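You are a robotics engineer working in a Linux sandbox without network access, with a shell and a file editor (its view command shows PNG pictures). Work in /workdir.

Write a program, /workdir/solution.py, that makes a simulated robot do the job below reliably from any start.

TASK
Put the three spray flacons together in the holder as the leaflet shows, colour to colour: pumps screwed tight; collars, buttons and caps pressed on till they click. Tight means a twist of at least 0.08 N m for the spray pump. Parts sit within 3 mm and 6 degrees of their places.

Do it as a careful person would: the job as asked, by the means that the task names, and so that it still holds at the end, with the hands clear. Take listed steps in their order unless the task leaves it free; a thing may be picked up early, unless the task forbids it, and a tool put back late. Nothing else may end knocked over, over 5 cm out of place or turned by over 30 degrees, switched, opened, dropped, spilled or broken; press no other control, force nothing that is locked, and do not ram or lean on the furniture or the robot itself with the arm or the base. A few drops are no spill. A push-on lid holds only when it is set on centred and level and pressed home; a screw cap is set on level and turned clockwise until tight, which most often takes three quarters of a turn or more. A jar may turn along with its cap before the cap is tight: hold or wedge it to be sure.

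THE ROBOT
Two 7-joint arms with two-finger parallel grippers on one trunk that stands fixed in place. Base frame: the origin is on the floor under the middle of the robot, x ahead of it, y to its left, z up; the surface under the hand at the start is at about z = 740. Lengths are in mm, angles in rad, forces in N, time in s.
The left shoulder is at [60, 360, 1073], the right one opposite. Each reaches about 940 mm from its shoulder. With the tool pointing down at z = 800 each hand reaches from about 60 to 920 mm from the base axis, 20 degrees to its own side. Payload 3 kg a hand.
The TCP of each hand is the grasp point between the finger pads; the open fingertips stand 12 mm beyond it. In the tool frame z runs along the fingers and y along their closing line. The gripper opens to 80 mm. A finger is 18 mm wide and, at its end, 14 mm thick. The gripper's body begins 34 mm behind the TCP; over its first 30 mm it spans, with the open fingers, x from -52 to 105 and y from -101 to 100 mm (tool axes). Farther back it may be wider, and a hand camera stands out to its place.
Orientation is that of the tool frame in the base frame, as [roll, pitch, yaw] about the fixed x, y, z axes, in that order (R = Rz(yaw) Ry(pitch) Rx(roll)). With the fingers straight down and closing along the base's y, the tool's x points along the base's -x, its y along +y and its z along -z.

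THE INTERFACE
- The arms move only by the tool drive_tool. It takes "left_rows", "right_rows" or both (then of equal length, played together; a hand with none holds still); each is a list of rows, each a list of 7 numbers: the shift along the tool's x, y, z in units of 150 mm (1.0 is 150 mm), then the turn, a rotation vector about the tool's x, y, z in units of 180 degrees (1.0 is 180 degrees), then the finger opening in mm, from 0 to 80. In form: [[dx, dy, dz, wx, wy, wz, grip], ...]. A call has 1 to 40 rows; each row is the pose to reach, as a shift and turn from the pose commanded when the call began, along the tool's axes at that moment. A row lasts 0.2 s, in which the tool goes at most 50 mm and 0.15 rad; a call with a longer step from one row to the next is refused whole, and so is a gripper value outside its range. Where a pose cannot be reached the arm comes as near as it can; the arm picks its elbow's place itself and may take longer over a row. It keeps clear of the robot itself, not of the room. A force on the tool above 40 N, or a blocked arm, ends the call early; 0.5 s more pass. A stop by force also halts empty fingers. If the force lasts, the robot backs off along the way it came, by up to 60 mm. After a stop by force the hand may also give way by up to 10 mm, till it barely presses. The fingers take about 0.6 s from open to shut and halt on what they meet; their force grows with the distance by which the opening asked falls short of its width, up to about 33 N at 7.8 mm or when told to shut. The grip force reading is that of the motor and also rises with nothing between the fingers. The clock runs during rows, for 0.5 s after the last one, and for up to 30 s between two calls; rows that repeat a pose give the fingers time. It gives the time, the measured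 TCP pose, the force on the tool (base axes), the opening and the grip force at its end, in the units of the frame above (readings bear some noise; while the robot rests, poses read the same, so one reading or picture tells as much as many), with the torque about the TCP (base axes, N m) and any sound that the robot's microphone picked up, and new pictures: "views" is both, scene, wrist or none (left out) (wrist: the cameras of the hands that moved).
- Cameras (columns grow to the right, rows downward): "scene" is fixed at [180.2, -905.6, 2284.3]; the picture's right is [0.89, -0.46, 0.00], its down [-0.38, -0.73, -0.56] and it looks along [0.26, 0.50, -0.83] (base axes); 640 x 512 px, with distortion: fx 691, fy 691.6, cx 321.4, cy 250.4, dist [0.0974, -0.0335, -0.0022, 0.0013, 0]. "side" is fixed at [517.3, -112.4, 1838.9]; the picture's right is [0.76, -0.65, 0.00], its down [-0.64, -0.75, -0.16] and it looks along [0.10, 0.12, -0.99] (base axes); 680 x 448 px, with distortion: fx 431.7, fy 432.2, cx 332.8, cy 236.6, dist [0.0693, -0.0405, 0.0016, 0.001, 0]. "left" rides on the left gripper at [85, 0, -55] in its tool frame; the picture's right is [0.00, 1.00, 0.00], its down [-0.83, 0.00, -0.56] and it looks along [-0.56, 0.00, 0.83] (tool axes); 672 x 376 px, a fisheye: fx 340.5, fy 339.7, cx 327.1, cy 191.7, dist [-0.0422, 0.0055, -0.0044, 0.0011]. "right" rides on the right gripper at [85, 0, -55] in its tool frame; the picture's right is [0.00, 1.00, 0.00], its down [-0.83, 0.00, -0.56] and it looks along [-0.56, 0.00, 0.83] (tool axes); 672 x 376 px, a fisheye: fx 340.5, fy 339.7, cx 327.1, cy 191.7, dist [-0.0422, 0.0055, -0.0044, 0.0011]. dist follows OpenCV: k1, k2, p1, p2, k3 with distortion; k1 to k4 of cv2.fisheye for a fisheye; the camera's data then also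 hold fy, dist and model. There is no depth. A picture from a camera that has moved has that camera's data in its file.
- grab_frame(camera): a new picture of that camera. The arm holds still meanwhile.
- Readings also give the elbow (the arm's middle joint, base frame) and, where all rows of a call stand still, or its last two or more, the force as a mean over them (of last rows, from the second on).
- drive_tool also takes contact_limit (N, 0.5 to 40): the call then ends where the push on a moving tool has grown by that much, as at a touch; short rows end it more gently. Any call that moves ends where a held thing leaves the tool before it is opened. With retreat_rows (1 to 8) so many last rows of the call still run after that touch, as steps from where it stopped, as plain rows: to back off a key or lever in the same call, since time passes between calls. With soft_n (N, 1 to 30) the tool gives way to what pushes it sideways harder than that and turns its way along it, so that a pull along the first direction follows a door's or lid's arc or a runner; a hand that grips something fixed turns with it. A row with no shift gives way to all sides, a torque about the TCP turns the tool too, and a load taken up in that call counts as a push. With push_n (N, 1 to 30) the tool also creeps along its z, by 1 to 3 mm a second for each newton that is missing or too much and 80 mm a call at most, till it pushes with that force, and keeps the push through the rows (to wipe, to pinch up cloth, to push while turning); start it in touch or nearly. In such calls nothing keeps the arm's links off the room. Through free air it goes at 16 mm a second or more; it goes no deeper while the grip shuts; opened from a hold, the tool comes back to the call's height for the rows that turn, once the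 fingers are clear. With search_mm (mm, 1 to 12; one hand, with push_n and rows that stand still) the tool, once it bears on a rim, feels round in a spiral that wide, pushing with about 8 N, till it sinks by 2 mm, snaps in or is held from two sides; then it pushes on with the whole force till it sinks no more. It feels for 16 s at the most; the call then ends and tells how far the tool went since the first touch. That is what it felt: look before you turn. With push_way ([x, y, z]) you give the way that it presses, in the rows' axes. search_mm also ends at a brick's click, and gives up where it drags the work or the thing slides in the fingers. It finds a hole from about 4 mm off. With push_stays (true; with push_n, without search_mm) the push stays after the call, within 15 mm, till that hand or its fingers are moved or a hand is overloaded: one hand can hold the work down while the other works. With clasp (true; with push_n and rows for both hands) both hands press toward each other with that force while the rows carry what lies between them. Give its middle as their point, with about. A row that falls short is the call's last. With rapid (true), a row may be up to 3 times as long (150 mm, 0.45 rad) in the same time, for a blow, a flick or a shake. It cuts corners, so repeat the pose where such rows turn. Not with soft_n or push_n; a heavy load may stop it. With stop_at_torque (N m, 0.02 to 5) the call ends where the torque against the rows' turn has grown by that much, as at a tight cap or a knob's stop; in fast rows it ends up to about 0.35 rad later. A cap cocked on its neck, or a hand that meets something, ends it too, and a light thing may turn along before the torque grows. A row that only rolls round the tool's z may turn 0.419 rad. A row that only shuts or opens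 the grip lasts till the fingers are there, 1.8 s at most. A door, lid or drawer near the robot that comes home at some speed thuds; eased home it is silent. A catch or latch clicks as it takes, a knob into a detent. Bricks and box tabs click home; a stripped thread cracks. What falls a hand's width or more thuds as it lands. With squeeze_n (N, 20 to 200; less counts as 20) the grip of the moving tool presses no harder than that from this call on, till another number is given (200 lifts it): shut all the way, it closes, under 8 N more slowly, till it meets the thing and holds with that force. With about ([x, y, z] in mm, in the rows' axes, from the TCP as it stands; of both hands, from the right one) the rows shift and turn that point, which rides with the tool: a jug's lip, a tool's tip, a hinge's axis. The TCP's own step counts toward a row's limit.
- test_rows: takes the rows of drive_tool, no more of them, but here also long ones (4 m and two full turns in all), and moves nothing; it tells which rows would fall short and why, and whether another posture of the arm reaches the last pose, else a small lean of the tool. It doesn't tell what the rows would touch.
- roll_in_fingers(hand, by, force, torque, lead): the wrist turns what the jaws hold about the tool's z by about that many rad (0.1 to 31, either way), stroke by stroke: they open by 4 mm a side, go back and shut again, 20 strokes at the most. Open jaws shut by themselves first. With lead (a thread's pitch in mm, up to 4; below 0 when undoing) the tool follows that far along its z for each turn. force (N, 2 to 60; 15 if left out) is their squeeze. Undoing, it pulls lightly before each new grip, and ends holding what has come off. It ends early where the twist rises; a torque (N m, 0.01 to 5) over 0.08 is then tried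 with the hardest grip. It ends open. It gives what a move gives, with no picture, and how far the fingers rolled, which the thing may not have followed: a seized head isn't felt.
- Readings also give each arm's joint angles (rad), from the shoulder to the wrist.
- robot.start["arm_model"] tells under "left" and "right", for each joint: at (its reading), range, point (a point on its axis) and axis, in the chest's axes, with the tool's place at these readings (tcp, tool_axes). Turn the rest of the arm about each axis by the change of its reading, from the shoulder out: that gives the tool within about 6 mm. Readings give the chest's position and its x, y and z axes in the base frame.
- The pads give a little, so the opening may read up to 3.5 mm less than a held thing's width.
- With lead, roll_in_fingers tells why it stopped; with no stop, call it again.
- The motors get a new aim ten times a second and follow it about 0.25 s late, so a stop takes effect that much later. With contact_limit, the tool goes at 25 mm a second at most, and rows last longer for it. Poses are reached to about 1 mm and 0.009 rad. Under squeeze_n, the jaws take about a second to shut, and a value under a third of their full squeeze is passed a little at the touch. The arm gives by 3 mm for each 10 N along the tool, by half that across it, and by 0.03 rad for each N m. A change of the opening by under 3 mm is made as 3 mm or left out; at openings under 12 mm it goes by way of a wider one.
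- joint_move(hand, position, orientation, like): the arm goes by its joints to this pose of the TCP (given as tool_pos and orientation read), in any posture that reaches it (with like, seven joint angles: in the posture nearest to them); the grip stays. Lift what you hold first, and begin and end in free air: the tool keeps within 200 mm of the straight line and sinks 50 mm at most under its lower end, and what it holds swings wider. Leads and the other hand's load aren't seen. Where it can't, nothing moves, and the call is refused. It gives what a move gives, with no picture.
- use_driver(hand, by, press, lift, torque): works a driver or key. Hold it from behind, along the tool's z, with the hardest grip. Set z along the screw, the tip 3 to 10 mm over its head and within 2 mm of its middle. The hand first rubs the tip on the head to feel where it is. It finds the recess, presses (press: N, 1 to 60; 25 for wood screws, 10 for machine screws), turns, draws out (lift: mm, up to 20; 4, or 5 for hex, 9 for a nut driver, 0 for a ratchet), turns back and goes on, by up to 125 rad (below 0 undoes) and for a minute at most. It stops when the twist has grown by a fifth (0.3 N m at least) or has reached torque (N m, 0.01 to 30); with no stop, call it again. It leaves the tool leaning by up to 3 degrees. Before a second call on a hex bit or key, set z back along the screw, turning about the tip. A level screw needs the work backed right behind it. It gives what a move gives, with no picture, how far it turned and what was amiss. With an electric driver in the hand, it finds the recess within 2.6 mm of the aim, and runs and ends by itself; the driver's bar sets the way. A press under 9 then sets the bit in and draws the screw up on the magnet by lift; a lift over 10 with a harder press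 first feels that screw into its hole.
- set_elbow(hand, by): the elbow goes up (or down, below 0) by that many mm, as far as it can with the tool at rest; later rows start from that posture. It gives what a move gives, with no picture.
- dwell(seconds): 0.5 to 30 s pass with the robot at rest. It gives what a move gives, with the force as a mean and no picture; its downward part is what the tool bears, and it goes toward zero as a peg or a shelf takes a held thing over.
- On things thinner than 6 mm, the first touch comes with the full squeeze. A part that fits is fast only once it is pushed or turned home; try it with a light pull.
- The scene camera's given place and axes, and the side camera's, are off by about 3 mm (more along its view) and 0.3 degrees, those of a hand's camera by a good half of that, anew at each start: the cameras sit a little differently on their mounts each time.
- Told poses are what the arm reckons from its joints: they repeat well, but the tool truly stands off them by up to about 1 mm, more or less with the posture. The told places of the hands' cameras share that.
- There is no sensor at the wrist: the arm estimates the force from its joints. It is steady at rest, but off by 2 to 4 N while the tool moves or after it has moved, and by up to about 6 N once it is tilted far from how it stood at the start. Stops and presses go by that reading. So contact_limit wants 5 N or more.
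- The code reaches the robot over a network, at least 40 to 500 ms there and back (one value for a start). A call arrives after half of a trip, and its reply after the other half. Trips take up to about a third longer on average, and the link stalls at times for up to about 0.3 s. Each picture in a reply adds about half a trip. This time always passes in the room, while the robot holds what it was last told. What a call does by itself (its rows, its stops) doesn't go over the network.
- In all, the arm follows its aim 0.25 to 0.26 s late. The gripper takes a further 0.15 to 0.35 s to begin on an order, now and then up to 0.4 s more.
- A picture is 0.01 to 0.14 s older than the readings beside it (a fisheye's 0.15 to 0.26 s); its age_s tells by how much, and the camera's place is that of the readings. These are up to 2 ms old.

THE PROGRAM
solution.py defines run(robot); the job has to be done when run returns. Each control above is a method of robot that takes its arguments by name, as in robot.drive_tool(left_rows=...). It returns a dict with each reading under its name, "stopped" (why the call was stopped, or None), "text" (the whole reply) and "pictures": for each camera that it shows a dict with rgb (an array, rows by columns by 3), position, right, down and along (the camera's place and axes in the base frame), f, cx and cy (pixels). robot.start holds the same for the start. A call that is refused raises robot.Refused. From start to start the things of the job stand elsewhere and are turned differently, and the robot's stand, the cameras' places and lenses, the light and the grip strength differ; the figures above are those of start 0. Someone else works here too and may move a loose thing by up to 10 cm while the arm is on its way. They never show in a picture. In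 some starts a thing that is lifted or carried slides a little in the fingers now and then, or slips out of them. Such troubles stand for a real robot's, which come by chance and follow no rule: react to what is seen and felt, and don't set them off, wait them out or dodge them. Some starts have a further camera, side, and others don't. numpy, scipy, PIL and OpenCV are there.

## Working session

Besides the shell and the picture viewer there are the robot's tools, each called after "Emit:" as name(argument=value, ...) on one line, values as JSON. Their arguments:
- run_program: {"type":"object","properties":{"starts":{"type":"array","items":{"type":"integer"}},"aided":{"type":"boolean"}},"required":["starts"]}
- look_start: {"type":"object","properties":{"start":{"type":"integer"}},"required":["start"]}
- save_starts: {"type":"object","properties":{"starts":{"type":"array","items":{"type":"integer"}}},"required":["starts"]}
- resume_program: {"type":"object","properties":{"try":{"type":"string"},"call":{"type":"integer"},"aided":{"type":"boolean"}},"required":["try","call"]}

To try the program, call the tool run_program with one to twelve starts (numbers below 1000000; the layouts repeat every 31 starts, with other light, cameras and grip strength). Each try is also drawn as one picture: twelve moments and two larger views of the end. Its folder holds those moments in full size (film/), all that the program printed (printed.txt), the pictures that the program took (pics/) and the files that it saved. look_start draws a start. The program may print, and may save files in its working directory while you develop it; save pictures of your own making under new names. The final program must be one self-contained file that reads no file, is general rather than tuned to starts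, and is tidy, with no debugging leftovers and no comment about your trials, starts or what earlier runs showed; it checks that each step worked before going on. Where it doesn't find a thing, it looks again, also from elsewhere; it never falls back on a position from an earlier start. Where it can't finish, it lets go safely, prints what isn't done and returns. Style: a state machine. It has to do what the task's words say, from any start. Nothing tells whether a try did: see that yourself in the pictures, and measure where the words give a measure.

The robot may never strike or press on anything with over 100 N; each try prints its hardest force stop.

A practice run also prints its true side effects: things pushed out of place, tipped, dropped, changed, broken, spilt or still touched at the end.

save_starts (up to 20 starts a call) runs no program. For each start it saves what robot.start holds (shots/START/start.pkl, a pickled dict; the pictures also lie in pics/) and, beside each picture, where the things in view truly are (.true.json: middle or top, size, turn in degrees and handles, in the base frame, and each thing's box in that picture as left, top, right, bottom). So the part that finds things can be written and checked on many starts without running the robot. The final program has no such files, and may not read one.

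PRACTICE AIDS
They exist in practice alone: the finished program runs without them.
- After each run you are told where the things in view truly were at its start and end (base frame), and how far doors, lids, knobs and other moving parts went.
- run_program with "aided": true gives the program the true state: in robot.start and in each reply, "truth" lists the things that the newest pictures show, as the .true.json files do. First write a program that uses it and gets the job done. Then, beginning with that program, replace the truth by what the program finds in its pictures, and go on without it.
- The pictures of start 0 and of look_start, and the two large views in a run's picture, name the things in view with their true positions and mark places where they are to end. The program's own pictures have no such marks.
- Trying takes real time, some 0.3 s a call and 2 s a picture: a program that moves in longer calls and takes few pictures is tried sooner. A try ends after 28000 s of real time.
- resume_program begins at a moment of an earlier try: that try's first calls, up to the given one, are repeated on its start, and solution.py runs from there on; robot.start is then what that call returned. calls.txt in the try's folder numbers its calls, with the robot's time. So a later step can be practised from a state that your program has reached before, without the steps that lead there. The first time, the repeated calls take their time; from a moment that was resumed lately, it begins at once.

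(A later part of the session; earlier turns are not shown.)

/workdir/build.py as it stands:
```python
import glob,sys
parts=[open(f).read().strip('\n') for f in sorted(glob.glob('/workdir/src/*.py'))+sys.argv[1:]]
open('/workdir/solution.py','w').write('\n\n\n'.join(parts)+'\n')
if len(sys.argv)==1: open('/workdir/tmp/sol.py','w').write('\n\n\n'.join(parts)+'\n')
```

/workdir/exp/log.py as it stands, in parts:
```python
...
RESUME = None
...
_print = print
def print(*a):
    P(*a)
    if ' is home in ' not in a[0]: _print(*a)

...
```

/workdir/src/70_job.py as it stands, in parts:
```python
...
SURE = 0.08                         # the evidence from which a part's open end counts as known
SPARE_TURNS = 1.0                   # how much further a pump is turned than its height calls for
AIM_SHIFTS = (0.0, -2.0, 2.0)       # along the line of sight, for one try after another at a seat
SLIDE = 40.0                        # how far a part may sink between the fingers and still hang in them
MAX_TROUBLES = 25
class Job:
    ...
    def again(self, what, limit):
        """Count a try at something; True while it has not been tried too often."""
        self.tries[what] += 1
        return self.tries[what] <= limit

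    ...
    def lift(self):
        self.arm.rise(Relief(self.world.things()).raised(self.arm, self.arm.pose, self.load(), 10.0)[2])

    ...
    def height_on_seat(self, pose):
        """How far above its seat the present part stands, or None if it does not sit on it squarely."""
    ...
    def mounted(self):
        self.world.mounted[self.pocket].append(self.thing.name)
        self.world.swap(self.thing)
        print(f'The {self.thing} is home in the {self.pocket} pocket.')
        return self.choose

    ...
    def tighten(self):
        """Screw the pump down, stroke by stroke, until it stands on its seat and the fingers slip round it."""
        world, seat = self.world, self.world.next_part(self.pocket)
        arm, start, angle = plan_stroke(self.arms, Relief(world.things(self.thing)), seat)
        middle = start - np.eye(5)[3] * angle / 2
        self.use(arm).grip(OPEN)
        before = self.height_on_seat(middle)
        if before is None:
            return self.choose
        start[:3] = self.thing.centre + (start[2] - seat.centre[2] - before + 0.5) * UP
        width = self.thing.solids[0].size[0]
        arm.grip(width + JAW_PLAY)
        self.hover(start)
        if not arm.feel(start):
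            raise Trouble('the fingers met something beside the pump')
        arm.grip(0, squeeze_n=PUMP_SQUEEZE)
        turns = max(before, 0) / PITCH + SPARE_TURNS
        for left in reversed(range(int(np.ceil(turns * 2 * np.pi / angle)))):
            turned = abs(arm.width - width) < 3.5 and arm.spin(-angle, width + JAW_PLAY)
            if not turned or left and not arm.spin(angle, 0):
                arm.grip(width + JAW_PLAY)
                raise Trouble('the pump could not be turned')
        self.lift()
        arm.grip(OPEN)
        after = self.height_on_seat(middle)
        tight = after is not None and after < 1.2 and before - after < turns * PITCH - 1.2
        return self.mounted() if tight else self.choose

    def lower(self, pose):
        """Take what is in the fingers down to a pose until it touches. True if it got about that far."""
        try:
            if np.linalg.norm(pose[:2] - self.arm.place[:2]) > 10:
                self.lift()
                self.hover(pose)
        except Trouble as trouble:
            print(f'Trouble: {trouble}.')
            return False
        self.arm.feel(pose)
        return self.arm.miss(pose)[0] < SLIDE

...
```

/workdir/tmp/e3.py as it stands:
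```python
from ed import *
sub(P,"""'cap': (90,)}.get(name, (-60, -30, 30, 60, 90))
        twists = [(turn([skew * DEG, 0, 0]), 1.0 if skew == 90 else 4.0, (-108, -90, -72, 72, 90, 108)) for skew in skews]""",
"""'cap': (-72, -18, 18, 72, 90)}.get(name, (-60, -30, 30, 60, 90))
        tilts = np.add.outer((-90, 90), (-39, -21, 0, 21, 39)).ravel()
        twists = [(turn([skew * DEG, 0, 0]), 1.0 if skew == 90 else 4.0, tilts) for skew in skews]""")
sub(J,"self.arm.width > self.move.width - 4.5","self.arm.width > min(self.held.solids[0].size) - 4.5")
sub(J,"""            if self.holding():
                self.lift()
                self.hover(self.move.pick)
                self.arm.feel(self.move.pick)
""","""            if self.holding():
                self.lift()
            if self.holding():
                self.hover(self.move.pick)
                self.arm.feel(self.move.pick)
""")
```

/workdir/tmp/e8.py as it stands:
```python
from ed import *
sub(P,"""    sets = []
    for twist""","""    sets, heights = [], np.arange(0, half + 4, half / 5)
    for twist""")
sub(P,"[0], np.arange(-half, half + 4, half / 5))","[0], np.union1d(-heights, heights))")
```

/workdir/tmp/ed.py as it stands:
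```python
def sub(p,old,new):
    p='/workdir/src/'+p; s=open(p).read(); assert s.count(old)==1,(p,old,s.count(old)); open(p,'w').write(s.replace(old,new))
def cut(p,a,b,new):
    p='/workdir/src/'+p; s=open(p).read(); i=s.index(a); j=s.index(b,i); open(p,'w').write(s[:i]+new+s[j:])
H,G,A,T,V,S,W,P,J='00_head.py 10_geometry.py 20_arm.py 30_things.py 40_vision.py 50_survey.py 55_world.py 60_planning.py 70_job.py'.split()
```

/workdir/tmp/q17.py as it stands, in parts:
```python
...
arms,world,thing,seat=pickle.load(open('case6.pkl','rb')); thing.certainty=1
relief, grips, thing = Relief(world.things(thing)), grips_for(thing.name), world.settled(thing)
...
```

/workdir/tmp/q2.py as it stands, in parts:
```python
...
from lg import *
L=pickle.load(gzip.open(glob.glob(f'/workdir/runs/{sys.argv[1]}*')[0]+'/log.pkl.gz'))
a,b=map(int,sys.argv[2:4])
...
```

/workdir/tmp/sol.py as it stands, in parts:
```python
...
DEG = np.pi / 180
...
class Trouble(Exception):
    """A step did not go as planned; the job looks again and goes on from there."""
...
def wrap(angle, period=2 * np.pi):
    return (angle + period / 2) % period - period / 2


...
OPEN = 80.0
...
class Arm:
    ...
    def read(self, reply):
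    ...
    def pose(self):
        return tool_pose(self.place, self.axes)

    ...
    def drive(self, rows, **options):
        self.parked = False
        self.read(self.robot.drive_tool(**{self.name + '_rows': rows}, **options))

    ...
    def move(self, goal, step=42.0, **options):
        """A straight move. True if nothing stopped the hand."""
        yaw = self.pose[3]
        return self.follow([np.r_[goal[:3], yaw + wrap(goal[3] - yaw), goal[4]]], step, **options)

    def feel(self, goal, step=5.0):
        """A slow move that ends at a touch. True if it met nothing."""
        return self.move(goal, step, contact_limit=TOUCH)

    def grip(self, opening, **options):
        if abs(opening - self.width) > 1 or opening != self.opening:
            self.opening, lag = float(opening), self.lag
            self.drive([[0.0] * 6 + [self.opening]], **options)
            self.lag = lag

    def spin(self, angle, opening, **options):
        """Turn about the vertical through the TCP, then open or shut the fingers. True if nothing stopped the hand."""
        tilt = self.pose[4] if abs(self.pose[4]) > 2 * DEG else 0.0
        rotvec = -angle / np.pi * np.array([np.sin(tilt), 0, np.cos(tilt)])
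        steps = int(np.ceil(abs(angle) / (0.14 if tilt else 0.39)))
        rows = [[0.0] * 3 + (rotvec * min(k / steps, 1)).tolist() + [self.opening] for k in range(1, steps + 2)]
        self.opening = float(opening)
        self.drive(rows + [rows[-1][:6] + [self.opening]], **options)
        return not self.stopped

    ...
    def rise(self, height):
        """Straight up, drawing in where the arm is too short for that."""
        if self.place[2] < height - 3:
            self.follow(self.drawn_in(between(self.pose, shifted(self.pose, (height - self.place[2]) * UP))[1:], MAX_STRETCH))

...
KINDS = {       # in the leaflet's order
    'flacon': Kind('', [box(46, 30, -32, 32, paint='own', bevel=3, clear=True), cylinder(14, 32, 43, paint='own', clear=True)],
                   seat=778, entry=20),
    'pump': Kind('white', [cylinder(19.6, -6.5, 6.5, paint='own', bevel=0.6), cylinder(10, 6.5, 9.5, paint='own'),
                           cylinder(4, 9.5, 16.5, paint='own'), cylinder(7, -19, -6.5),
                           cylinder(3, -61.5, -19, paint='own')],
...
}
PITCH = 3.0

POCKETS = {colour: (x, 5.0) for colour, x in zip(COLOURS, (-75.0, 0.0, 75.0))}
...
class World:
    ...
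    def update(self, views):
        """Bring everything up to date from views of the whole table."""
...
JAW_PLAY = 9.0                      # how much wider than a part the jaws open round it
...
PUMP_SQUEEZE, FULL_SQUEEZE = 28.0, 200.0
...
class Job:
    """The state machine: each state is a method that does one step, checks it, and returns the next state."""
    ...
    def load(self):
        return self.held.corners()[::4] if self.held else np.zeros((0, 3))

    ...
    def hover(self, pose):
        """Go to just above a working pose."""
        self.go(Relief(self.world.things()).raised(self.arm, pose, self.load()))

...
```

```bash
cd /workdir && ls && ls runs 2>/dev/null | tail -20; cat tmp/q25.py 2>/dev/null || cat q25.py; cat exp/log.py; cat tmp/sum.sh
```

```text
build.py
exp
pics
runs
shots
solution.py
src
start0
tmp
024_start24
024_start25
024_start26
024_start27
024_start29
024_start30
025_start18
026_start18
027_start34
027_start35
027_start36
027_start37
027_start38
027_start39
027_start40
027_start41
027_start42
027_start43
027_start44
027_start45
import pickle,gzip,glob,sys,numpy as np
np.set_printoptions(precision=1,suppress=True,linewidth=200)
def calls(r): return pickle.load(gzip.open(glob.glob(f'/workdir/runs/{r}')[0]+'/log.pkl.gz'))['calls']
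if __name__=='__main__':
  for c,st,h,row,opts,rd,stop in calls(sys.argv[1]):
    if int(sys.argv[2])<=c<=int(sys.argv[3]): print(c,st,h[0],np.array(row[:3])*150,row[6],opts,np.array(rd['_tool_pos'] if '_tool_pos' in rd else rd['tool_pos']),np.array(rd['wrist_force']),np.array(rd['moment'])*10,np.degrees(rd['orientation']),rd['grip_width'],rd['gripper_force'],(stop or '')[-30:])
# ---------------------------------------------------------------- dev logging
import pickle, time, traceback, sys
np.set_printoptions(precision=1, suppress=True, linewidth=220)
LOG = {'shots': [], 'states': [], 'calls': []}
CLOCK = {'t': 0.0, 'calls': 0, 'truth': None}
RESUME = None
STOP_AT = None
MAX_TROUBLES = 7

def P(*a):
    if 'f' not in CLOCK: CLOCK['f'] = open('log.txt', 'w')
    _print('[%d %.0f]' % (CLOCK['calls'], CLOCK['t']), *a, flush=True, file=CLOCK['f'])

_print = print
def print(*a):
    P(*a)
    if ' is home in ' not in a[0]: _print(*a)

def fp(p):
    return '(%.1f %.1f %.1f | %.0f %.0f)' % (*p[:3], np.degrees(wrap(p[3])), np.degrees(p[4]))

def ft(t):
    if t is None: return 'None'
    return '%s %s ax%s sc%.2f ce%.2f' % (t, t.centre, np.array2string(t.axis, precision=2), t.score, t.certainty)

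def vs_truth(t):
    if t is None or not CLOCK['truth']: return ''
    c = [x for x in CLOCK['truth'] if x['name'].split()[-1] == t.name]
    if not c: return ''
    m = t.placed(np.array([0, 0, {'flacon': 5.5, 'pump': -22.5, 'holder': 13}.get(t.name, 0)]))
    x = min(c, key=lambda x: np.linalg.norm(m - x['centre']))
    return ' ERR%s tilt%s' % (m - x['centre'], x['tilt'])

class Spy:
    def __init__(self, robot):
        self._r = robot; self.start = robot.start; self.Refused = robot.Refused
    def __getattr__(self, name):
        f = getattr(self._r, name)
        def call(**kw):
            CLOCK['calls'] += 1
            try:
                r = f(**kw)
            except self.Refused as e:
                P('REFUSED', name, str(e)[:300]); raise
            CLOCK['t'] = r.get('time', CLOCK['t'])
            if r.get('truth') is not None and name == 'grab_frame': CLOCK['truth'] = r['truth']
            opts = {k: v for k, v in kw.items() if k not in ('left_rows', 'right_rows', 'camera', 'like', 'position', 'orientation', 'hand', 'push_way')}
            if name == 'drive_tool':
                h = 'left' if 'left_rows' in kw else 'right'
                LOG['calls'].append((CLOCK['calls'], CLOCK.get('state'), h, kw[h + '_rows'][-1], opts, {k[len(h) + 1:]: v for k, v in r.items() if k.startswith(h)}, r.get('stopped')))
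                if opts or r.get('stopped') or r.get('heard') or CLOCK.get('state') == 'tighten' and not any(kw[h + '_rows'][-1][:3]):
                    P('   ', h[0], len(kw[h + '_rows']), ' '.join('%s=%s' % (k[:6], v) for k, v in opts.items()), '->', np.array(r[h + '_tool_pos']), 'F', np.array(r[h + '_wrist_force']), 'Mz', r[h + '_moment'][2], 'w', r[h + '_grip_width'],
                      ('STOP ' + str(r['stopped']).split('):')[-1][:70]) if r.get('stopped') else '', ('HEARD ' + str(r['heard'])) if r.get('heard') else '')
            elif r.get('stopped') or r.get('heard'):
                P('   ', name, r.get('stopped'), r.get('heard'))
            return r
        return call

import types
_m = sys.modules['sol'] = types.ModuleType('sol')
for _k, _v in list(globals().items()):
    if isinstance(_v, type) and _v.__module__ == __name__:
        _v.__module__ = 'sol'; setattr(_m, _k, _v)

def _getstate(self):
    return {k: v for k, v in self.__dict__.items() if k != 'robot'}
Arm.__getstate__ = _getstate

def after(owner, name, tell):
    f = owner[name] if isinstance(owner, dict) else getattr(owner, name)
    def g(*a, **k):
        t0 = time.process_time(); r = f(*a, **k); tell(r, time.process_time() - t0, *a, **k); return r
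    g.__name__ = name
    if isinstance(owner, dict): owner[name] = g
    else: setattr(owner, name, g)

def _shot(r, dt, arm, *a, **k):
    LOG['shots'].append(dict(call=CLOCK['calls'], hand=arm.name, truth=CLOCK['truth'], state=CLOCK.get('state'),
                             shot=replace(r, picture={k: v for k, v in r.picture.items() if k != 'rgb'})))
after(Arm, 'shot', _shot)
def _update(r, dt, w, *a, **k):
    P('  update %.0fs' % dt, 'missing', w.missing(), 'holder', w.holder.centre, '%.0f' % np.degrees(bearing(w.holder.axes[:, 0])), '%.2f' % w.holder.score)
    if not CLOCK.get('updated') or w.missing():
        for t in w.loose: P('     ', ft(t))
    CLOCK['updated'] = True
after(World, 'update', _update)
after(World, 'find_again', lambda r, dt, w, known, *a, **k: P('  seen', ft(r), 'moved', '' if r is None else r.centre - known.centre, vs_truth(r)))
def _holder(r, dt, w, h, *a, **k):
    if CLOCK.get('state') != 'survey': P('  holder', r.centre, '%.1f sc%.2f' % (np.degrees(bearing(r.axes[:, 0])), r.score), 'moved', r.centre - h.centre, vs_truth(r))
after(World, 'fit_holder', _holder)
after(globals(), 'measured_in_hand', lambda r, dt, held, *a, **k: P('  in hand', ft(r), 'shift', r.centre - held.centre, 'turn', np.degrees(Rotation.from_matrix(r.axes @ held.axes.T).as_rotvec())))
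after(globals(), 'plan_move', lambda m, dt, *a, **k: P('  plan', 'None' if m is None else '%s %s -> %s w%.0f cost %.1f %s %.1fs' % (m.arm.name, fp(m.pick), fp(m.place), m.width, m.cost, '' if m.goal is m.seat else 'BENCH' if m.seat else 'ASIDE', dt)))
after(globals(), 'plan_stroke', lambda r, dt, *a, **k: P('  stroke', r[0].name, fp(r[1]), np.degrees(r[2])))
after(Job, 'placing', lambda r, dt, job, goal: P('  placing', fp(r), 'goal', goal.centre, 'base-pocket', (goal.centre - job.world.pocket(job.pocket))[:2]))
after(Job, 'height_on_seat', lambda r, dt, job, *a: P('  HEIGHT', None if r is None else round(r, 2)))

def _run(self, state=None):
    state = state or self.survey
    while state:
        CLOCK['state'] = state.__name__
        LOG['states'].append((CLOCK['calls'], state.__name__, pickle.dumps({k: v for k, v in self.__dict__.items() if k != 'robot'})))
        if state.__name__ != 'choose': P(state.__name__.upper(), self.pocket, self.thing or '', 'j3 %.1f' % self.arm.joints[2])
        if STOP_AT and STOP_AT(self, state.__name__): return
        try:
            state = state()
        except (Trouble, self.robot.Refused) as trouble:
            print(f'TROUBLE {CLOCK["state"]} {CLOCK["calls"]}: {trouble}.')
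            state = self.recover if self.again('anything', MAX_TROUBLES) else self.finish

def run(robot):
    spy = Spy(robot)
    try:
        if RESUME:
            call, name, blob = RESUME
            job = Job.__new__(Job); job.__dict__.update(pickle.loads(blob)); job.robot = spy; CLOCK['calls'] = call
            for arm in job.arms: arm.robot = spy
            _run(job, getattr(job, name))
        else:
            _run(Job(spy))
    except Exception:
        print(traceback.format_exc())
    finally:
        LOG['shots'] = pickle.dumps(LOG['shots'])
        import gzip; pickle.dump(LOG, gzip.open('log.pkl.gz', 'wb', 1))
        P('cpu %.0f' % time.process_time(), 'module', __name__)
#!/bin/bash
# sum.sh batch
for r in /workdir/runs/$1_*; do l=$r/log.txt; echo $(basename $r) net $(( $(grep -o "HEARD.*" $l | grep -o snap | wc -l) - $(grep -o "HEARD.*" $l | grep -o pop | wc -l) )) pop $(grep -c "HEARD.*pop" $l) pushH $(grep -c PUSH_HOME $l) tight $(grep -c "] TIGHTEN" $l) mount $(grep -c "] MOUNT" $l) search $(grep -c "search" $l) bench $(grep -c "] SET_DOWN" $l) nudge $(grep -c "] NUDGE" $l) slips $(grep "left the tool" $l | grep -vc TROUBLE) $(grep -o "HEARD.*" $l | grep -v "snap\|pop" | tr '\n' ' ') $(tail -1 $l | cut -d' ' -f1-4); done
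```

```bash
cd /workdir; ls runs/027_start40; grep -n -A22 "] TIGHTEN" runs/027_start40/log.txt | head -70 | cut -c1-170
```

```text
calls.txt
film
film.png
log.pkl.gz
log.txt
pics
printed.txt
solution.py
93:[115 206] TIGHTEN red white pump j3 0.4
94-[115 206]   stroke left (704.5 81.6 821.4 | 18 0) 180.0
95-[116 208]     l 1  -> [705.3  81.6 861.1] F [-0.9 -1.2  0.3] Mz -0.08 w 80.0  
96-[120 213]   holder [667.7 146.6 739. ] 122.8 sc0.76 moved [ 0.1 -0.5  0.8]  ERR[-0.3  1.6 -1. ] tilt0
97-[120 213]   seen white pump [704.5  81.2 822.2] ax[0. 0. 1.] sc0.87 ce0.00 moved [-0.2  0.1  0.5]  ERR[ 0.5  1.2 -1.3] tilt0
98-[120 213]   HEIGHT 5.22
99-[121 216]     l 1  -> [735.   91.6 886.9] F [-0.7 -1.  -0.6] Mz -0.03 w 29.0  
100-[123 223]     l 11 contac=7.0 -> [704.9  81.4 823. ] F [ 0.1 -1.1 -0.6] Mz -0.03 w 29.0  
101-[124 224]     l 1 squeez=28.0 -> [704.9  81.  823. ] F [ 0.1 -1.5 -0.7] Mz -0.04 w 18.6  
102-[125 227]     l 11  -> [704.8  81.7 823. ] F [-0.4 -0.2 -0.1] Mz 0.02 w 28.7  
103-[126 231]     l 11  -> [704.6  81.4 823.1] F [-0.3 -0.8  0.7] Mz -0.07 w 18.6  
104-[127 234]     l 11  -> [704.7  81.7 823.1] F [ 0.  -1.  -0.4] Mz -0.04 w 28.7  
105-[128 238]     l 11  -> [705.2  81.5 823.5] F [-0.5 -1.1  0.1] Mz -0.09 w 18.7  
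106-[129 241]     l 11  -> [705.   81.6 823.2] F [-0.6 -0.6 -0.6] Mz -0.04 w 28.7  
107-[130 245]     l 11  -> [704.9  81.2 823.5] F [-0.8 -1.2  0. ] Mz 0.0 w 18.6  
108-[131 248]     l 11  -> [705.2  81.7 823.2] F [ 0.  -1.4  0.1] Mz 0.02 w 28.6  
109-[132 252]     l 11  -> [704.5  81.4 823.2] F [-0.3 -0.3  0.6] Mz 0.04 w 18.6  
110-[133 255]     l 11  -> [705.   81.8 823.5] F [-0.6 -0.3 -0.5] Mz 0.01 w 29.1  
111-[134 259]     l 11  -> [704.6  81.4 822.9] F [-1.2 -3.1 -0.5] Mz 0.0 w 18.6  
112-[135 262]     l 11  -> [704.5  81.9 823.6] F [ 0.1 -0.4 -0.2] Mz -0.08 w 29.0  
113-[137 265]     l 1  -> [705.1  81.5 860.2] F [-0.4 -0.6 -0.1] Mz -0.02 w 79.8  
114-[141 271]   holder [668.  147.  739.1] 122.7 sc0.77 moved [0.4 0.4 0.1]  ERR[ 0.   1.  -0.9] tilt0
115-[141 271]   seen white pump [704.5  81.3 816.5] ax[0. 0. 1.] sc0.92 ce0.00 moved [-0.   0.1 -5.7]  ERR[ 0.5  1.3 -1. ] tilt0
--
133:[162 314] TIGHTEN green white pump j3 0.4
134-[162 314]   stroke left (664.0 144.6 821.6 | 18 0) 180.0
135-[163 316]     l 1  -> [665.  144.7 862.5] F [ 0.3 -1.9 -0.2] Mz -0.1 w 80.0  
136-[167 321]   holder [668.  146.2 738.4] 123.0 sc0.69 moved [-0.2 -1.2  0. ]  ERR[-0.   0.2 -1.6] tilt0
137-[167 321]   seen white pump [664.3 143.6 821.5] ax[0. 0. 1.] sc0.78 ce0.00 moved [-0.1 -0.4 -0.8]  ERR[ 0.3 -0.4 -2. ] tilt0
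138-[167 321]   HEIGHT 5.1
139-[168 324]     l 1  -> [693.7 155.1 886.7] F [-0.8 -1.4 -0.2] Mz -0.04 w 29.1  
140-[170 331]     l 11 contac=7.0 -> [664.3 143.9 822.3] F [-0.9 -1.2 -0.7] Mz 0.16 w 29.1  
141-[171 332]     l 1 squeez=28.0 -> [664.2 143.9 821.9] F [-0.8 -1.1 -0.8] Mz 0.15 w 18.6  
142-[172 335]     l 11  -> [664.4 143.6 821.9] F [-0.5 -1.7 -0.2] Mz 0.0 w 28.7  
143-[173 339]     l 11  -> [664.3 143.8 821.4] F [-0.4 -1.   0.5] Mz 0.02 w 18.7  
144-[174 342]     l 11  -> [664.3 144.1 821.5] F [-0.8 -1.4 -0.3] Mz -0.08 w 28.7  
145-[175 346]     l 11  -> [664.5 143.3 821.7] F [ 0.6 -0.6  0. ] Mz 0.04 w 18.7  
146-[176 349]     l 11  -> [663.8 143.4 821.8] F [ 0.2 -0.7 -0.3] Mz -0.08 w 28.8  
147-[177 352]     l 11  -> [663.9 143.4 822. ] F [-0.7 -2.4 -0.4] Mz 0.0 w 18.6  
148-[178 356]     l 11  -> [663.9 143.6 822.3] F [-1.1 -0.9  0.4] Mz 0.0 w 28.7  
149-[179 359]     l 11  -> [663.9 143.7 822.1] F [-0.9 -1.9 -1.3] Mz -0.05 w 18.6  
150-[180 362]     l 11  -> [664.3 144.  821.5] F [-0.2 -1.2 -0.7] Mz -0.01 w 29.1  
151-[181 366]     l 11  -> [664.5 143.8 821.9] F [-0.4 -1.7 -0.2] Mz -0.01 w 18.6  
152-[182 369]     l 11  -> [664.5 143.6 821.6] F [-0.3 -1.1 -0.2] Mz 0.1 w 29.3  
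153-[184 372]     l 1  -> [664.2 143.8 859.9] F [ 0.  -1.6  0. ] Mz -0.12 w 79.8  
154-[188 378]   holder [667.6 146.7 739.2] 122.1 sc0.73 moved [-0.4  0.5  0.8]  ERR[-0.4  0.7 -0.8] tilt0
155-[188 378]   seen white pump [663.5 144.1 816.6] ax[0. 0. 1.] sc0.90 ce0.00 moved [-0.7  0.4 -4.9]  ERR[-0.5  1.1 -0.9] tilt0
--
173:[208 420] TIGHTEN blue white pump j3 0.5
174-[208 420]   stroke left (623.8 208.2 824.8 | 32 0) 180.0
175-[209 421]     l 1  -> [624.3 208.1 862.8] F [ 0.6 -0.3 -1.1] Mz -0.14 w 79.5  
176-[213 426]   holder [667.2 146.9 738.5] 121.9 sc0.67 moved [-0.8 -0.5 -0.5]  ERR[-0.8  0.9 -1.5] tilt0
177-[213 426]   seen white pump [623.6 207.8 822.3] ax[0. 0. 1.] sc0.64 ce0.00 moved [-0.6  0.2 -0.1]  ERR[-0.4  0.8 -1.2] tilt0
178-[213 426]   HEIGHT 5.82
179-[214 429]     l 1  -> [650.8 225.4 890.6] F [-0.2 -1.5 -0.6] Mz 0.1 w 28.4  
180-[216 436]     l 11 contac=7.0 -> [623.  208.5 824.9] F [-1.1  0.2 -0.6] Mz 0.18 w 28.4  
181-[217 437]     l 1 squeez=28.0 -> [623.3 208.2 825. ] F [-1.  -0.4 -0.7] Mz 0.08 w 18.7  
182-[218 440]     l 11  -> [623.7 208.6 824.5] F [-1.3 -0.4 -1.1] Mz 0.03 w 28.7  
183-[219 444]     l 11  -> [623.6 207.9 824.8] F [-1.1 -1.   0.5] Mz 0.02 w 18.7  
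184-[220 447]     l 11  -> [623.1 207.7 824.7] F [-0.9 -1.1 -0.9] Mz 0.08 w 28.6  
185-[221 451]     l 11  -> [623.7 208.1 825.1] F [-1.  -1.1 -0.5] Mz -0.07 w 18.6  
186-[222 454]     l 11  -> [623.5 207.5 825.1] F [-0.6 -0.7  0. ] Mz 0.01 w 28.6  
187-[223 458]     l 11  -> [623.7 207.7 825.1] F [-0.1 -1.  -1.6] Mz -0.01 w 18.6  
188-[224 461]     l 11  -> [623.6 208.3 825.4] F [ 0.4 -1.4  0. ] Mz 0.02 w 28.6  
189-[225 464]     l 11  -> [624.  207.8 825. ] F [ 1.2 -1.5 -0.9] Mz -0.07 w 18.5  
190-[226 468]     l 11  -> [623.5 207.9 824.9] F [-0.5 -2.1 -0.4] Mz -0.06 w 29.1  
191-[227 471]     l 11  -> [623.6 207.7 824.9] F [-0.2 -1.1  0.1] Mz 0.02 w 18.6  
192-[228 474]     l 11  -> [623.5 208.1 825.1] F [ 0.1 -0.7 -0.5] Mz 0.1 w 29.2  
193-[230 478]     l 1  -> [623.1 208.2 860.2] F [-0.6  0.   0. ] Mz -0.09 w 79.9  
194-[234 484]   holder [667.4 146.3 738.6] 121.9 sc0.70 moved [ 0.2 -0.6  0.1]  ERR[-0.6  0.3 -1.4] tilt0
```

```bash
cd /workdir && ls exp; grep -l "stop_at_torque\|roll_in_fingers" exp/* runs/*/solution.py 2>/dev/null | head; cat tmp/res.py; grep -n "torque\|roll" runs/00*/printed.txt | head -40 | cut -c1-250
```

```text
c1.py
e1.py
e2.py
e3.py
e4.py
e5.py
e6.py
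e7.py
e8.py
e9.py
lib.py
log.py
exp/e3.py
exp/e8.py
runs/007_start1/solution.py
runs/008_start1/solution.py
runs/014_start1/solution.py
# python res.py RUN CALL [STATE] [stop-expr] : dev build that resumes the job state stored at (or before) that call
import sys,gzip,pickle,glob,subprocess
run,call=sys.argv[1],int(sys.argv[2]); name=sys.argv[3] if len(sys.argv)>3 and sys.argv[3]!='-' else None
L=pickle.load(gzip.open(glob.glob(f'/workdir/runs/{run}')[0]+'/log.pkl.gz'))
c,n,b=[x for x in L['states'] if x[0]<=call and name in(None,x[1])][-1]
s=open('/workdir/exp/log.py').read().replace('RESUME = None',f'RESUME = ({c}, {n!r}, {b!r})')
if len(sys.argv)>4: s=s.replace('STOP_AT = None','STOP_AT = lambda job, state: '+sys.argv[4])
open('/workdir/tmp/res_log.py','w').write(s); subprocess.run(['python','/workdir/build.py','/workdir/tmp/res_log.py']); print('resume at call',c,n)
runs/007_start1/printed.txt:2:roll t94 [705.1 136.9 830.2] F [0.2, 0.1, 1.0] M [0.06, -0.15, -0.07] w 30.9 0.2 fingers rolled: 3.002 strokes: 2
runs/007_start1/printed.txt:4:roll t111 [704.3 138.2 829.1] F [1.5, 0.4, 1.4] M [-0.12, -0.08, 0.03] w 30.0 0.1 fingers rolled: 3.002 strokes: 2
runs/007_start1/printed.txt:6:roll t135 [703.9 138.  828. ] F [0.8, -1.2, -0.8] M [0.0, -0.13, -0.04] w 30.0 0.1 fingers rolled: 3.002 strokes: 3
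runs/007_start1/printed.txt:8:roll t159 [703.6 137.8 827. ] F [1.5, -1.3, -0.4] M [0.18, 0.05, 0.01] w 30.9 0.1 fingers rolled: 3.002 strokes: 3
runs/008_start1/printed.txt:1:roll t178 [703.9 138.2 826.3] F [0.9, -0.5, -0.8] M [0.06, -0.22, 0.09] w 30.9 0.1 fingers rolled: 0.209 strokes: 2 stopped: the twist at the wrist rose to the torque asked for
runs/008_start1/printed.txt:2:{'stopped': 'the twist at the wrist rose to the torque asked for', 'time': 178.0, 'fingers rolled': 0.209, 'strokes': 2, 'pictures': {}}
```

```bash
cd /workdir && cat exp/e8.py; cat runs/014_start1/printed.txt | cut -c1-220; cat exp/e3.py | tail -30; cat runs/008_start1/printed.txt | cut -c1-220
```

```text
def run(robot):
    b=B(robot); h='left'; b.g[h]=30
    def tr():
        b.up(robot.grab_frame(camera=h)); print('   ',[ (t['centre'],t['yaw'],t['tilt']) for t in b.last['truth'] if t['name'] in('spray pump','green flacon','flacon holder') and t['centre'][1]<300])
    P=np.array([704.6,136.7,0])
    b.go(h,P+[0,0,900]); b.jm(h,P+[0,0,900],ori(70*D),like=[0.3,0.8,0,1.2,0,0.8,1.5])
    b.go(h,P+[0,0,850],ori(70*D)); b.go(h,P+[0,0,826.5],ori(70*D),step=5); b.go(h,P+[0,0,826.5],ori(70*D))
    def turn(a,n,**kw):
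        b.up(robot.drive_tool(left_rows=[[0,0,0,0,0,a*i/n/np.pi,b.g[h]] for i in range(1,n+1)],**kw))
        l=b.last; print(l[h+'_moment'][2],l.get('heard') or '',end=' ')
    for k in range(4): turn(0.15,3)
    for sq in(20,30,200):
        b.grip(h,0,squeeze_n=sq); print('\ngrip',b.last[h+'_gripper_force'])
        for k in range(5): turn(0.15,3)
        tr()
    b.grip(h,34)
    for k in range(3): turn(0.15,3)
    for tq in (0.2,0.4,0.8):
        b.up(robot.roll_in_fingers(hand=h,by=1.0,force=15,lead=3,torque=tq)); b.st(h,'roll'); tr()
-0.02  0.03  0.02  -0.09  
grip 17.7
-0.01  -0.06  -0.01  0.22  0.15      [([701.0, 140.0, 753.0], -135.0, 0), ([704.0, 137.0, 783.0], -137.0, 0), ([704.0, 137.0, 795.0], -98.0, 0)]

grip 28.5
0.09  0.04  0.06  -0.24  -0.31      [([701.0, 140.0, 753.0], -135.0, 0), ([704.0, 137.0, 783.0], -137.0, 0), ([704.0, 137.0, 795.0], -98.0, 0)]

grip 28.6
0.11  -0.09  -0.11  0.01  0.08      [([701.0, 140.0, 753.0], -135.0, 0), ([704.0, 137.0, 784.0], -137.0, 0), ([704.0, 137.0, 796.0], -98.0, 0)]
-0.05  -0.18  0.07  roll t235 [704.2 137.  826.6] F [1.1, -1.3, -1.0] M [0.1, -0.26, -0.12] w 30.6 0.0 fingers rolled: 0.995 strokes: 1
    [([701.0, 140.0, 753.0], -135.0, 0), ([705.0, 137.0, 783.0], -137.0, 0), ([705.0, 137.0, 795.0], -98.0, 0)]
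roll t243 [703.7 137.2 826.2] F [0.5, -0.6, 1.8] M [0.13, 0.0, -0.04] w 29.7 0.1 fingers rolled: 0.995 strokes: 1
    [([701.0, 140.0, 753.0], -135.0, 0), ([704.0, 137.0, 783.0], -137.0, 0), ([704.0, 137.0, 795.0], -98.0, 0)]
roll t256 [703.8 137.3 826.3] F [1.3, -1.0, 0.4] M [0.13, 0.0, -0.05] w 29.7 0.1 fingers rolled: 0.995 strokes: 1
    [([701.0, 140.0, 753.0], -135.0, 0), ([705.0, 137.0, 783.0], -137.0, 0), ([705.0, 137.0, 795.0], -98.0, 0)]
def run(robot):
    b=B(robot); h='left'; b.g[h]=30
    def tr():
        b.up(robot.grab_frame(camera='left')); print([ (t['centre'],t['yaw'],t['tilt']) for t in b.last['truth'] if t['name'] in('spray pump','green flacon','flacon holder') and t['centre'][1]<300])
    for k in range(4):
        o=b.up(robot.roll_in_fingers(hand=h,by=3.0,force=15,lead=2.7,torque=0.12)); b.st(h,'roll')
        print({k:v for k,v in o.items() if not k.startswith(('left','right','chest','text','truth'))})
        tr()
        if 'twist' in o['text'] or 'tight' in o['text']: break
    p,R=b.pose(h)
    b.go(h,p+[0,0,60],R); tr()
roll t178 [703.9 138.2 826.3] F [0.9, -0.5, -0.8] M [0.06, -0.22, 0.09] w 30.9 0.1 fingers rolled: 0.209 strokes: 2 stopped: the twist at the wrist rose to the torque asked for
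{'stopped': 'the twist at the wrist rose to the torque asked for', 'time': 178.0, 'fingers rolled': 0.209, 'strokes': 2, 'pictures': {}}
[([701.0, 140.0, 753.0], -135.0, 0), ([705.0, 137.0, 783.0], -134.0, 0), ([705.0, 137.0, 795.0], -92.0, 0)]
[([701.0, 140.0, 753.0], -135.0, 0), ([705.0, 137.0, 783.0], -134.0, 0), ([705.0, 137.0, 795.0], -92.0, 0)]
```

```bash
cd /workdir && python - <<'E'
import gzip,pickle
L=pickle.load(gzip.open('runs/027_start40/log.pkl.gz'))
print([(c,n) for c,n,b in L['states'] if 110<c<150])
E
cat > exp/t1.py <<'E'

def run(robot):
    call, name, blob = RESUME
    job = Job.__new__(Job); job.__dict__.update(pickle.loads(blob)); job.robot = robot
    for arm in job.arms: arm.robot = robot
    arm = job.arms[0]
    def tr():
        r = robot.grab_frame(camera='left')
        return [(t['name'][-4:], t['centre'][2], t['yaw']) for t in r['truth'] if t['name'].split()[-1] in ('pump', 'flacon') and abs(t['centre'][0]-705) < 8 and abs(t['centre'][1]-81) < 8]
    start = np.array([704.8, 81.0, 822.5, 18 * DEG, 0])
    arm.grip(29); job.hover(start); arm.feel(start)
    def sp(a, per, **o):
        n = int(np.ceil(abs(a) / per)); y = arm.pose[3]
        arm.drive([[0, 0, 0, 0, 0, -a / np.pi * k / n, arm.opening] for k in range(1, n + 1)], **o)
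        return '%s %.2f' % ('STOP' if arm.stopped else 'free', wrap(arm.pose[3] - y))
    _print('begin', tr())
    for per in (0.1, 0.39):
      for tq in (0.05, 0.08, 0.1, 0.13, 0.16, 0.2, 0.3):
        arm.grip(29); arm.move(start)
        a = sp(-1.5, per, stop_at_torque=tq)
        arm.move(start); arm.grip(0, squeeze_n=28)
        b = sp(-1.5, per, stop_at_torque=tq)
        _print(per, tq, 'open:', a, '| shut:', b, 'w', arm.width, tr(), (arm.stopped or '')[-90:])
    arm.grip(29); arm.rise(900)
E
python - <<'E'
import gzip,pickle,subprocess
L=pickle.load(gzip.open('/workdir/runs/027_start40/log.pkl.gz'))
c,n,b=[x for x in L['states'] if x[0]<=141][-1]
s=open('/workdir/exp/log.py').read().replace('RESUME = None',f'RESUME = ({c}, {n!r}, {b!r})')+open('/workdir/exp/t1.py').read()
open('/workdir/tmp/res_log.py','w').write(s); subprocess.run(['python','/workdir/build.py','/workdir/tmp/res_log.py']); print(c,n)
E
```

```text
[(115, 'tighten'), (141, 'choose'), (141, 'approach'), (145, 'pick')]
141 approach
```

Emit:
resume_program(try="027_start40", call=141, aided=true)

```text
start 40: the program ran to its end; ended at 445 s after 103 calls; force stops 0; side effects: none; picture: runs/028_start40/film.png
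truly, at the start (base frame, mm): flacon holder middle [668.0, 145.0, 753.0], turned 123.0 degrees; red flacon middle [709.0, 509.0, 783.0], turned 135.0 degrees; green flacon middle [670.0, 426.0, 783.0], turned 4.0 degrees; blue flacon middle [647.0, 353.0, 783.0], turned -32.0 degrees; spray pump middle [774.0, 544.0, 790.0], turned -75.0 degrees; gold collar middle [635.0, -279.0, 754.0], turned -137.0 degrees; black push button middle [611.0, -138.0, 753.0], turned -130.0 degrees; red flacon cap middle [706.0, -26.0, 755.0], turned 13.0 degrees; spray pump middle [792.0, 476.0, 790.0], turned -75.0 degrees; gold collar middle [740.0, -289.0, 754.0], turned 33.0 degrees; black push button middle [596.0, -280.0, 753.0], turned 71.0 degrees; green flacon cap middle [677.0, -179.0, 761.0], turned -115.0 degrees; spray pump middle [810.0, 409.0, 790.0], turned -75.0 degrees; gold collar middle [545.0, -215.0, 748.0], turned -103.0 degrees; black push button middle [546.0, -59.0, 747.0], turned 170.0 degrees; blue flacon cap middle [833.0, -27.0, 755.0], turned 0.0 degrees
truly, at the end (base frame, mm): flacon holder middle [668.0, 146.0, 753.0], turned 123.0 degrees; red flacon middle [704.0, 80.0, 783.0], turned 122.0 degrees; green flacon middle [664.0, 144.0, 783.0], turned -57.0 degrees; blue flacon middle [623.0, 206.0, 783.0], turned -57.0 degrees; spray pump middle [704.0, 80.0, 795.0], turned 151.0 degrees; gold collar middle [635.0, -279.0, 754.0], turned -137.0 degrees; black push button middle [611.0, -138.0, 753.0], turned -130.0 degrees; red flacon cap middle [706.0, -26.0, 755.0], turned 13.0 degrees; spray pump middle [792.0, 476.0, 790.0], turned -75.0 degrees; gold collar middle [740.0, -289.0, 754.0], turned 33.0 degrees; black push button middle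 [596.0, -280.0, 753.0], turned 71.0 degrees; green flacon cap middle [677.0, -179.0, 761.0], turned -115.0 degrees; spray pump middle [810.0, 409.0, 790.0], turned -75.0 degrees; gold collar middle [545.0, -215.0, 748.0], turned -103.0 degrees; black push button middle [546.0, -59.0, 747.0], turned 170.0 degrees; blue flacon cap middle [833.0, -27.0, 755.0], turned 0.0 degrees
] eft hand): the torque grew by the amount asked; the commanded pose is now the measured one
0.1 0.08 open: free -1.50 | shut: STOP -0.06 w 18.7 [('acon', 784.0, 124.0), ('pump', 796.0, 154.0)] eft hand): the torque grew by the amount asked; the commanded pose is now the measured one
0.1 0.1 open: free -1.50 | shut: STOP -0.08 w 18.8 [('acon', 784.0, 124.0), ('pump', 796.0, 154.0)] eft hand): the torque grew by the amount asked; the commanded pose is now the measured one
0.1 0.13 open: free -1.50 | shut: STOP -0.10 w 18.7 [('acon', 784.0, 124.0), ('pump', 796.0, 154.0)] eft hand): the torque grew by the amount asked; the commanded pose is now the measured one
0.1 0.16 open: free -1.50 | shut: STOP -0.08 w 18.6 [('acon', 783.0, 124.0), ('pump', 795.0, 154.0)] eft hand): the torque grew by the amount asked; the commanded pose is now the measured one
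0.1 0.2 open: free -1.50 | shut: STOP -0.10 w 18.8 [('acon', 784.0, 124.0), ('pump', 796.0, 154.0)] eft hand): the torque grew by the amount asked; the commanded pose is now the measured one
0.1 0.3 open: free -1.50 | shut: STOP -0.11 w 18.7 [('acon', 784.0, 124.0), ('pump', 795.0, 154.0)] eft hand): the torque grew by the amount asked; the commanded pose is now the measured one
0.39 0.05 open: STOP -0.09 | shut: STOP -0.06 w 18.8 [('acon', 784.0, 124.0), ('pump', 796.0, 171.0)] eft hand): the torque grew by the amount asked; the commanded pose is now the measured one
0.39 0.08 open: free -1.51 | shut: STOP -0.11 w 19.0 [('acon', 784.0, 124.0), ('pump', 796.0, 165.0)] eft hand): the torque grew by the amount asked; the commanded pose is now the measured one
0.39 0.1 open: free -1.50 | shut: STOP -0.10 w 18.8 [('acon', 784.0, 124.0), ('pump', 796.0, 169.0)] eft hand): the torque grew by the amount asked; the commanded pose is now the measured one
0.39 0.13 open: free -1.51 | shut: STOP -0.67 w 19.0 [('acon', 784.0, 124.0), ('pump', 796.0, 159.0)] eft hand): the torque grew by the amount asked; the commanded pose is now the measured one
0.39 0.16 open: free -1.50 | shut: STOP -0.26 w 18.5 [('acon', 784.0, 124.0), ('pump', 796.0, 169.0)] eft hand): the torque grew by the amount asked; the commanded pose is now the measured one
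0.39 0.2 open: free -1.50 | shut: STOP -0.42 w 18.7 [('acon', 784.0, 124.0), ('pump', 796.0, 160.0)] eft hand): the torque grew by the amount asked; the commanded pose is now the measured one
0.39 0.3 open: free -1.51 | shut: free -1.50 w 18.8 [('acon', 784.0, 122.0), ('pump', 796.0, 151.0)]
```

```bash
cd /workdir && head -4 runs/028_start40/printed.txt | cut -c1-150
```

```text
begin [('acon', 783.0, 122.0), ('pump', 795.0, 151.0)]
0.1 0.05 open: free -1.50 | shut: STOP -0.03 w 18.6 [('acon', 784.0, 124.0), ('pump', 796.0, 154.0)] eft hand): the torque grew by the amount asked; t
0.1 0.08 open: free -1.50 | shut: STOP -0.06 w 18.7 [('acon', 784.0, 124.0), ('pump', 796.0, 154.0)] eft hand): the torque grew by the amount asked; t
0.1 0.1 open: free -1.50 | shut: STOP -0.08 w 18.8 [('acon', 784.0, 124.0), ('pump', 796.0, 154.0)] eft hand): the torque grew by the amount asked; th
```

```bash
cd /workdir/tmp && cat ed.py && cat > e_t.py <<'E'
from ed import *
sub(A, '''    def spin(self, angle, opening, **options):''', '''    def spin(self, angle, opening, step=0.39, **options):''')
sub(A, '''        steps = int(np.ceil(abs(angle) / (0.14 if tilt else 0.39)))''', '''        steps = int(np.ceil(abs(angle) / (min(step, 0.14) if tilt else step)))''')
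sub(J, '''SPARE_TURNS = 1.0                   # how much further a pump is turned than its height calls for
''', '''SPARE_TURNS = 1.0                   # how much further a pump is turned than its height calls for
TIGHT, PROBE = 0.12, 0.4            # the twist in N m that it then has to resist, within a slow turn of that angle
''')
sub(J, '''            except (Trouble, self.robot.Refused) as trouble:
                print(f'Trouble: {trouble}.')
                state =''', '''            except Exception as trouble:
                print(f'Trouble: {trouble}.')
                state =''')
sub(J, '''            except (Trouble, self.robot.Refused) as trouble:
                print(f'Trouble: {trouble}.')
        undone''', '''            except Exception as trouble:
                print(f'Trouble: {trouble}.')
        undone''')
cut(J, '''        turns = max(before, 0) / PITCH + SPARE_TURNS''', '''    def lower(self''', '''        turns = max(before, 0) / PITCH + SPARE_TURNS
        for _ in range(int(turns * 2 * np.pi / angle - 1e-6)):
            if not (abs(arm.width - width) < 3.5 and arm.spin(-angle, width + JAW_PLAY) and arm.spin(angle, 0)):
                arm.grip(width + JAW_PLAY)
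                raise Trouble('the pump could not be turned')
        resists = not arm.spin(-PROBE, 0, step=0.08, stop_at_torque=TIGHT)
        arm.spin(PROBE - angle, width + JAW_PLAY)       # the hand springs back a little at a stop
        arm.grip(width + JAW_PLAY)
        self.lift()
        arm.grip(OPEN)
        after = self.height_on_seat(middle)
        if after is None or after > 1.2 or not resists and self.again(('twist', self.pocket), 3):
            return self.choose
        if not resists:
            print(f'The {self.pocket} flacon\\'s pump goes no deeper, but it was not felt to be tight.')
        return self.mounted()

''')
sub(J, '''until it stands on its seat and the fingers slip round it."""''', '''until it stands on its seat and resists a firm twist."""''')
E
python e_t.py && sed -n '/def tighten/,/def lower/p' ../src/70_job.py; cd ..; grep -h "stroke " runs/02[47]_*/log.txt | awk '{print $4,$9,$10,$11}' | awk '{print $1,$3,$4}' | sort | uniq -c; grep "stroke " runs/02[47]_*/log.txt | grep -v " 0) 180" | cut -c1-120 | head -40
```

```text
def sub(p,old,new):
    p='/workdir/src/'+p; s=open(p).read(); assert s.count(old)==1,(p,old,s.count(old)); open(p,'w').write(s.replace(old,new))
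def cut(p,a,b,new):
    p='/workdir/src/'+p; s=open(p).read(); i=s.index(a); j=s.index(b,i); open(p,'w').write(s[:i]+new+s[j:])
H,G,A,T,V,S,W,P,J='00_head.py 10_geometry.py 20_arm.py 30_things.py 40_vision.py 50_survey.py 55_world.py 60_planning.py 70_job.py'.split()
    def tighten(self):
        """Screw the pump down, stroke by stroke, until it stands on its seat and resists a firm twist."""
        world, seat = self.world, self.world.next_part(self.pocket)
        arm, start, angle = plan_stroke(self.arms, Relief(world.things(self.thing)), seat)
        middle = start - np.eye(5)[3] * angle / 2
        self.use(arm).grip(OPEN)
        before = self.height_on_seat(middle)
        if before is None:
            return self.choose
        start[:3] = self.thing.centre + (start[2] - seat.centre[2] - before + 0.5) * UP
        width = self.thing.solids[0].size[0]
        arm.grip(width + JAW_PLAY)
        self.hover(start)
        if not arm.feel(start):
            raise Trouble('the fingers met something beside the pump')
        arm.grip(0, squeeze_n=PUMP_SQUEEZE)
        turns = max(before, 0) / PITCH + SPARE_TURNS
        for _ in range(int(turns * 2 * np.pi / angle - 1e-6)):
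            if not (abs(arm.width - width) < 3.5 and arm.spin(-angle, width + JAW_PLAY) and arm.spin(angle, 0)):
                arm.grip(width + JAW_PLAY)
                raise Trouble('the pump could not be turned')
        resists = not arm.spin(-PROBE, 0, step=0.08, stop_at_torque=TIGHT)
        arm.spin(PROBE - angle, width + JAW_PLAY)       # the hand springs back a little at a stop
        arm.grip(width + JAW_PLAY)
        self.lift()
        arm.grip(OPEN)
        after = self.height_on_seat(middle)
        if after is None or after > 1.2 or not resists and self.again(('twist', self.pocket), 3):
            return self.choose
        if not resists:
            print(f'The {self.pocket} flacon\'s pump goes no deeper, but it was not felt to be tight.')
        return self.mounted()

    def lower(self, pose):
     35 left 0) 180.0
      1 left 12) 90.0
      1 left 18) 90.0
      2 left 24) 90.0
     25 right 0) 180.0
      2 right 18) 90.0
      1 right 24) 90.0
runs/024_start15/log.txt:[120 227]   stroke left (832.6 52.9 827.0 | 20 24) 90.0
runs/024_start23/log.txt:[118 229]   stroke left (827.0 33.2 826.9 | 24 24) 90.0
runs/024_start26/log.txt:[122 267]   stroke right (790.3 -8.3 825.2 | 73 18) 90.0
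runs/024_start27/log.txt:[120 225]   stroke right (796.7 -40.5 825.9 | 80 18) 90.0
runs/024_start27/log.txt:[180 388]   stroke left (789.9 34.1 825.7 | 20 12) 90.0
runs/024_start30/log.txt:[117 238]   stroke left (828.7 105.4 825.8 | 19 18) 90.0
runs/027_start45/log.txt:[182 380]   stroke right (828.6 -46.2 826.8 | 62 24) 90.0
```

```bash
cd /workdir/tmp && cat > e_t.py <<'E'
from ed import *
sub(J, '''SPARE_TURNS = 1.0                   # how much further a pump is turned than its height calls for
TIGHT, PROBE = 0.12, 0.4            # the twist in N m that it then has to resist, within a slow turn of that angle
''', '''SPARE_TURN = 2 * np.pi              # how much further a pump may be turned than its height calls for
TIGHT, PROBE = 0.12, 0.4            # the twist in N m that it has to resist, within a slow turn of that angle
''')
cut(J, '''        width = self.thing.solids[0].size[0]
        arm.grip(width + JAW_PLAY)
        self.hover(start)''', '''    def lower(self''', '''        arm.grip(PUMP_WIDTH + JAW_PLAY)
        self.hover(start)
        if not arm.feel(start):
            raise Trouble('the fingers met something beside the pump')
        arm.grip(0, squeeze_n=PUMP_SQUEEZE)
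        resists = self.screw(max(before, 0) / PITCH * 2 * np.pi, angle)
        arm.grip(PUMP_WIDTH + JAW_PLAY)
        self.lift()
        arm.grip(OPEN)
        after = self.height_on_seat(middle)
        if after is None or after > 1.2 or not resists and self.again(('twist', self.pocket), 3):
            return self.choose
        if not resists:
            print(f'The pump in the {self.pocket} pocket goes no deeper, but it was not felt to be tight.')
        return self.mounted()

    def screw(self, due, angle):
        """Turn the pump between the fingers by strokes of that angle: as far as is due, then on. True once it is tight."""
        arm, opening = self.arm, PUMP_WIDTH + JAW_PLAY
        for turned in np.arange(0, due + SPARE_TURN, angle):
            if turned and not arm.spin(angle, 0) or abs(arm.width - PUMP_WIDTH) > 3.5:
                break
            probe = PROBE if turned >= due else 0.0
            if probe and not arm.spin(-probe, 0, step=0.08, stop_at_torque=TIGHT):
                return arm.spin(-probe, opening, step=0.08)     # the hand springs back at a stop: go on till it slips
            if not arm.spin(probe - angle, opening):
                break
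        return False

''')
sub(T, '''PITCH = 3.0
''', '''PUMP_WIDTH, PITCH = KINDS['pump'].solids[0].size[0], 3.0
''')
E
python e_t.py && cd .. && cat > exp/t2.py <<'E'

_screw = Job.screw
def screw(self, due, angle):
    arm = self.arm
    def tr():
        r = self.robot.grab_frame(camera=arm.name)
        return [(t['name'][-4:], t['centre'][2], t['yaw']) for t in r['truth'] if t['name'].split()[-1] in ('pump', 'flacon') and np.linalg.norm(t['centre'][:2] - self.thing.centre[:2]) < 8]
    out = _screw(self, due, angle)
    a = tr()
    arm.spin(PROBE, 0)
    s = not arm.spin(-PROBE, 0, step=0.08, stop_at_torque=0.2)
    b = tr()
    arm.spin(-PROBE, 29, step=0.08)
    _print('SCREW', self.pocket, 'due %.1f angle %.1f' % (due, angle), out, a, '| 0.2 stop', s, b, '| slip', tr())
    return out
Job.screw = screw
E
cat > tmp/res2.py <<'E'
import sys,gzip,pickle,glob,subprocess
L=pickle.load(gzip.open(glob.glob(f'/workdir/runs/{sys.argv[1]}')[0]+'/log.pkl.gz'))
c,n,b=[x for x in L['states'] if x[1]=='tighten'][0]
s=open('/workdir/exp/log.py').read().replace('RESUME = None',f'RESUME = ({c}, {n!r}, {b!r})').replace('STOP_AT = None',"STOP_AT = lambda job, state: all(len(m) > 1 for m in job.world.mounted.values())")+open('/workdir/exp/t2.py').read()
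open('/workdir/tmp/res_log.py','w').write(s); subprocess.run(['python','/workdir/build.py','/workdir/tmp/res_log.py']); print(c,n)
E
python tmp/res2.py 024_start27
```

```text
120 tighten
```

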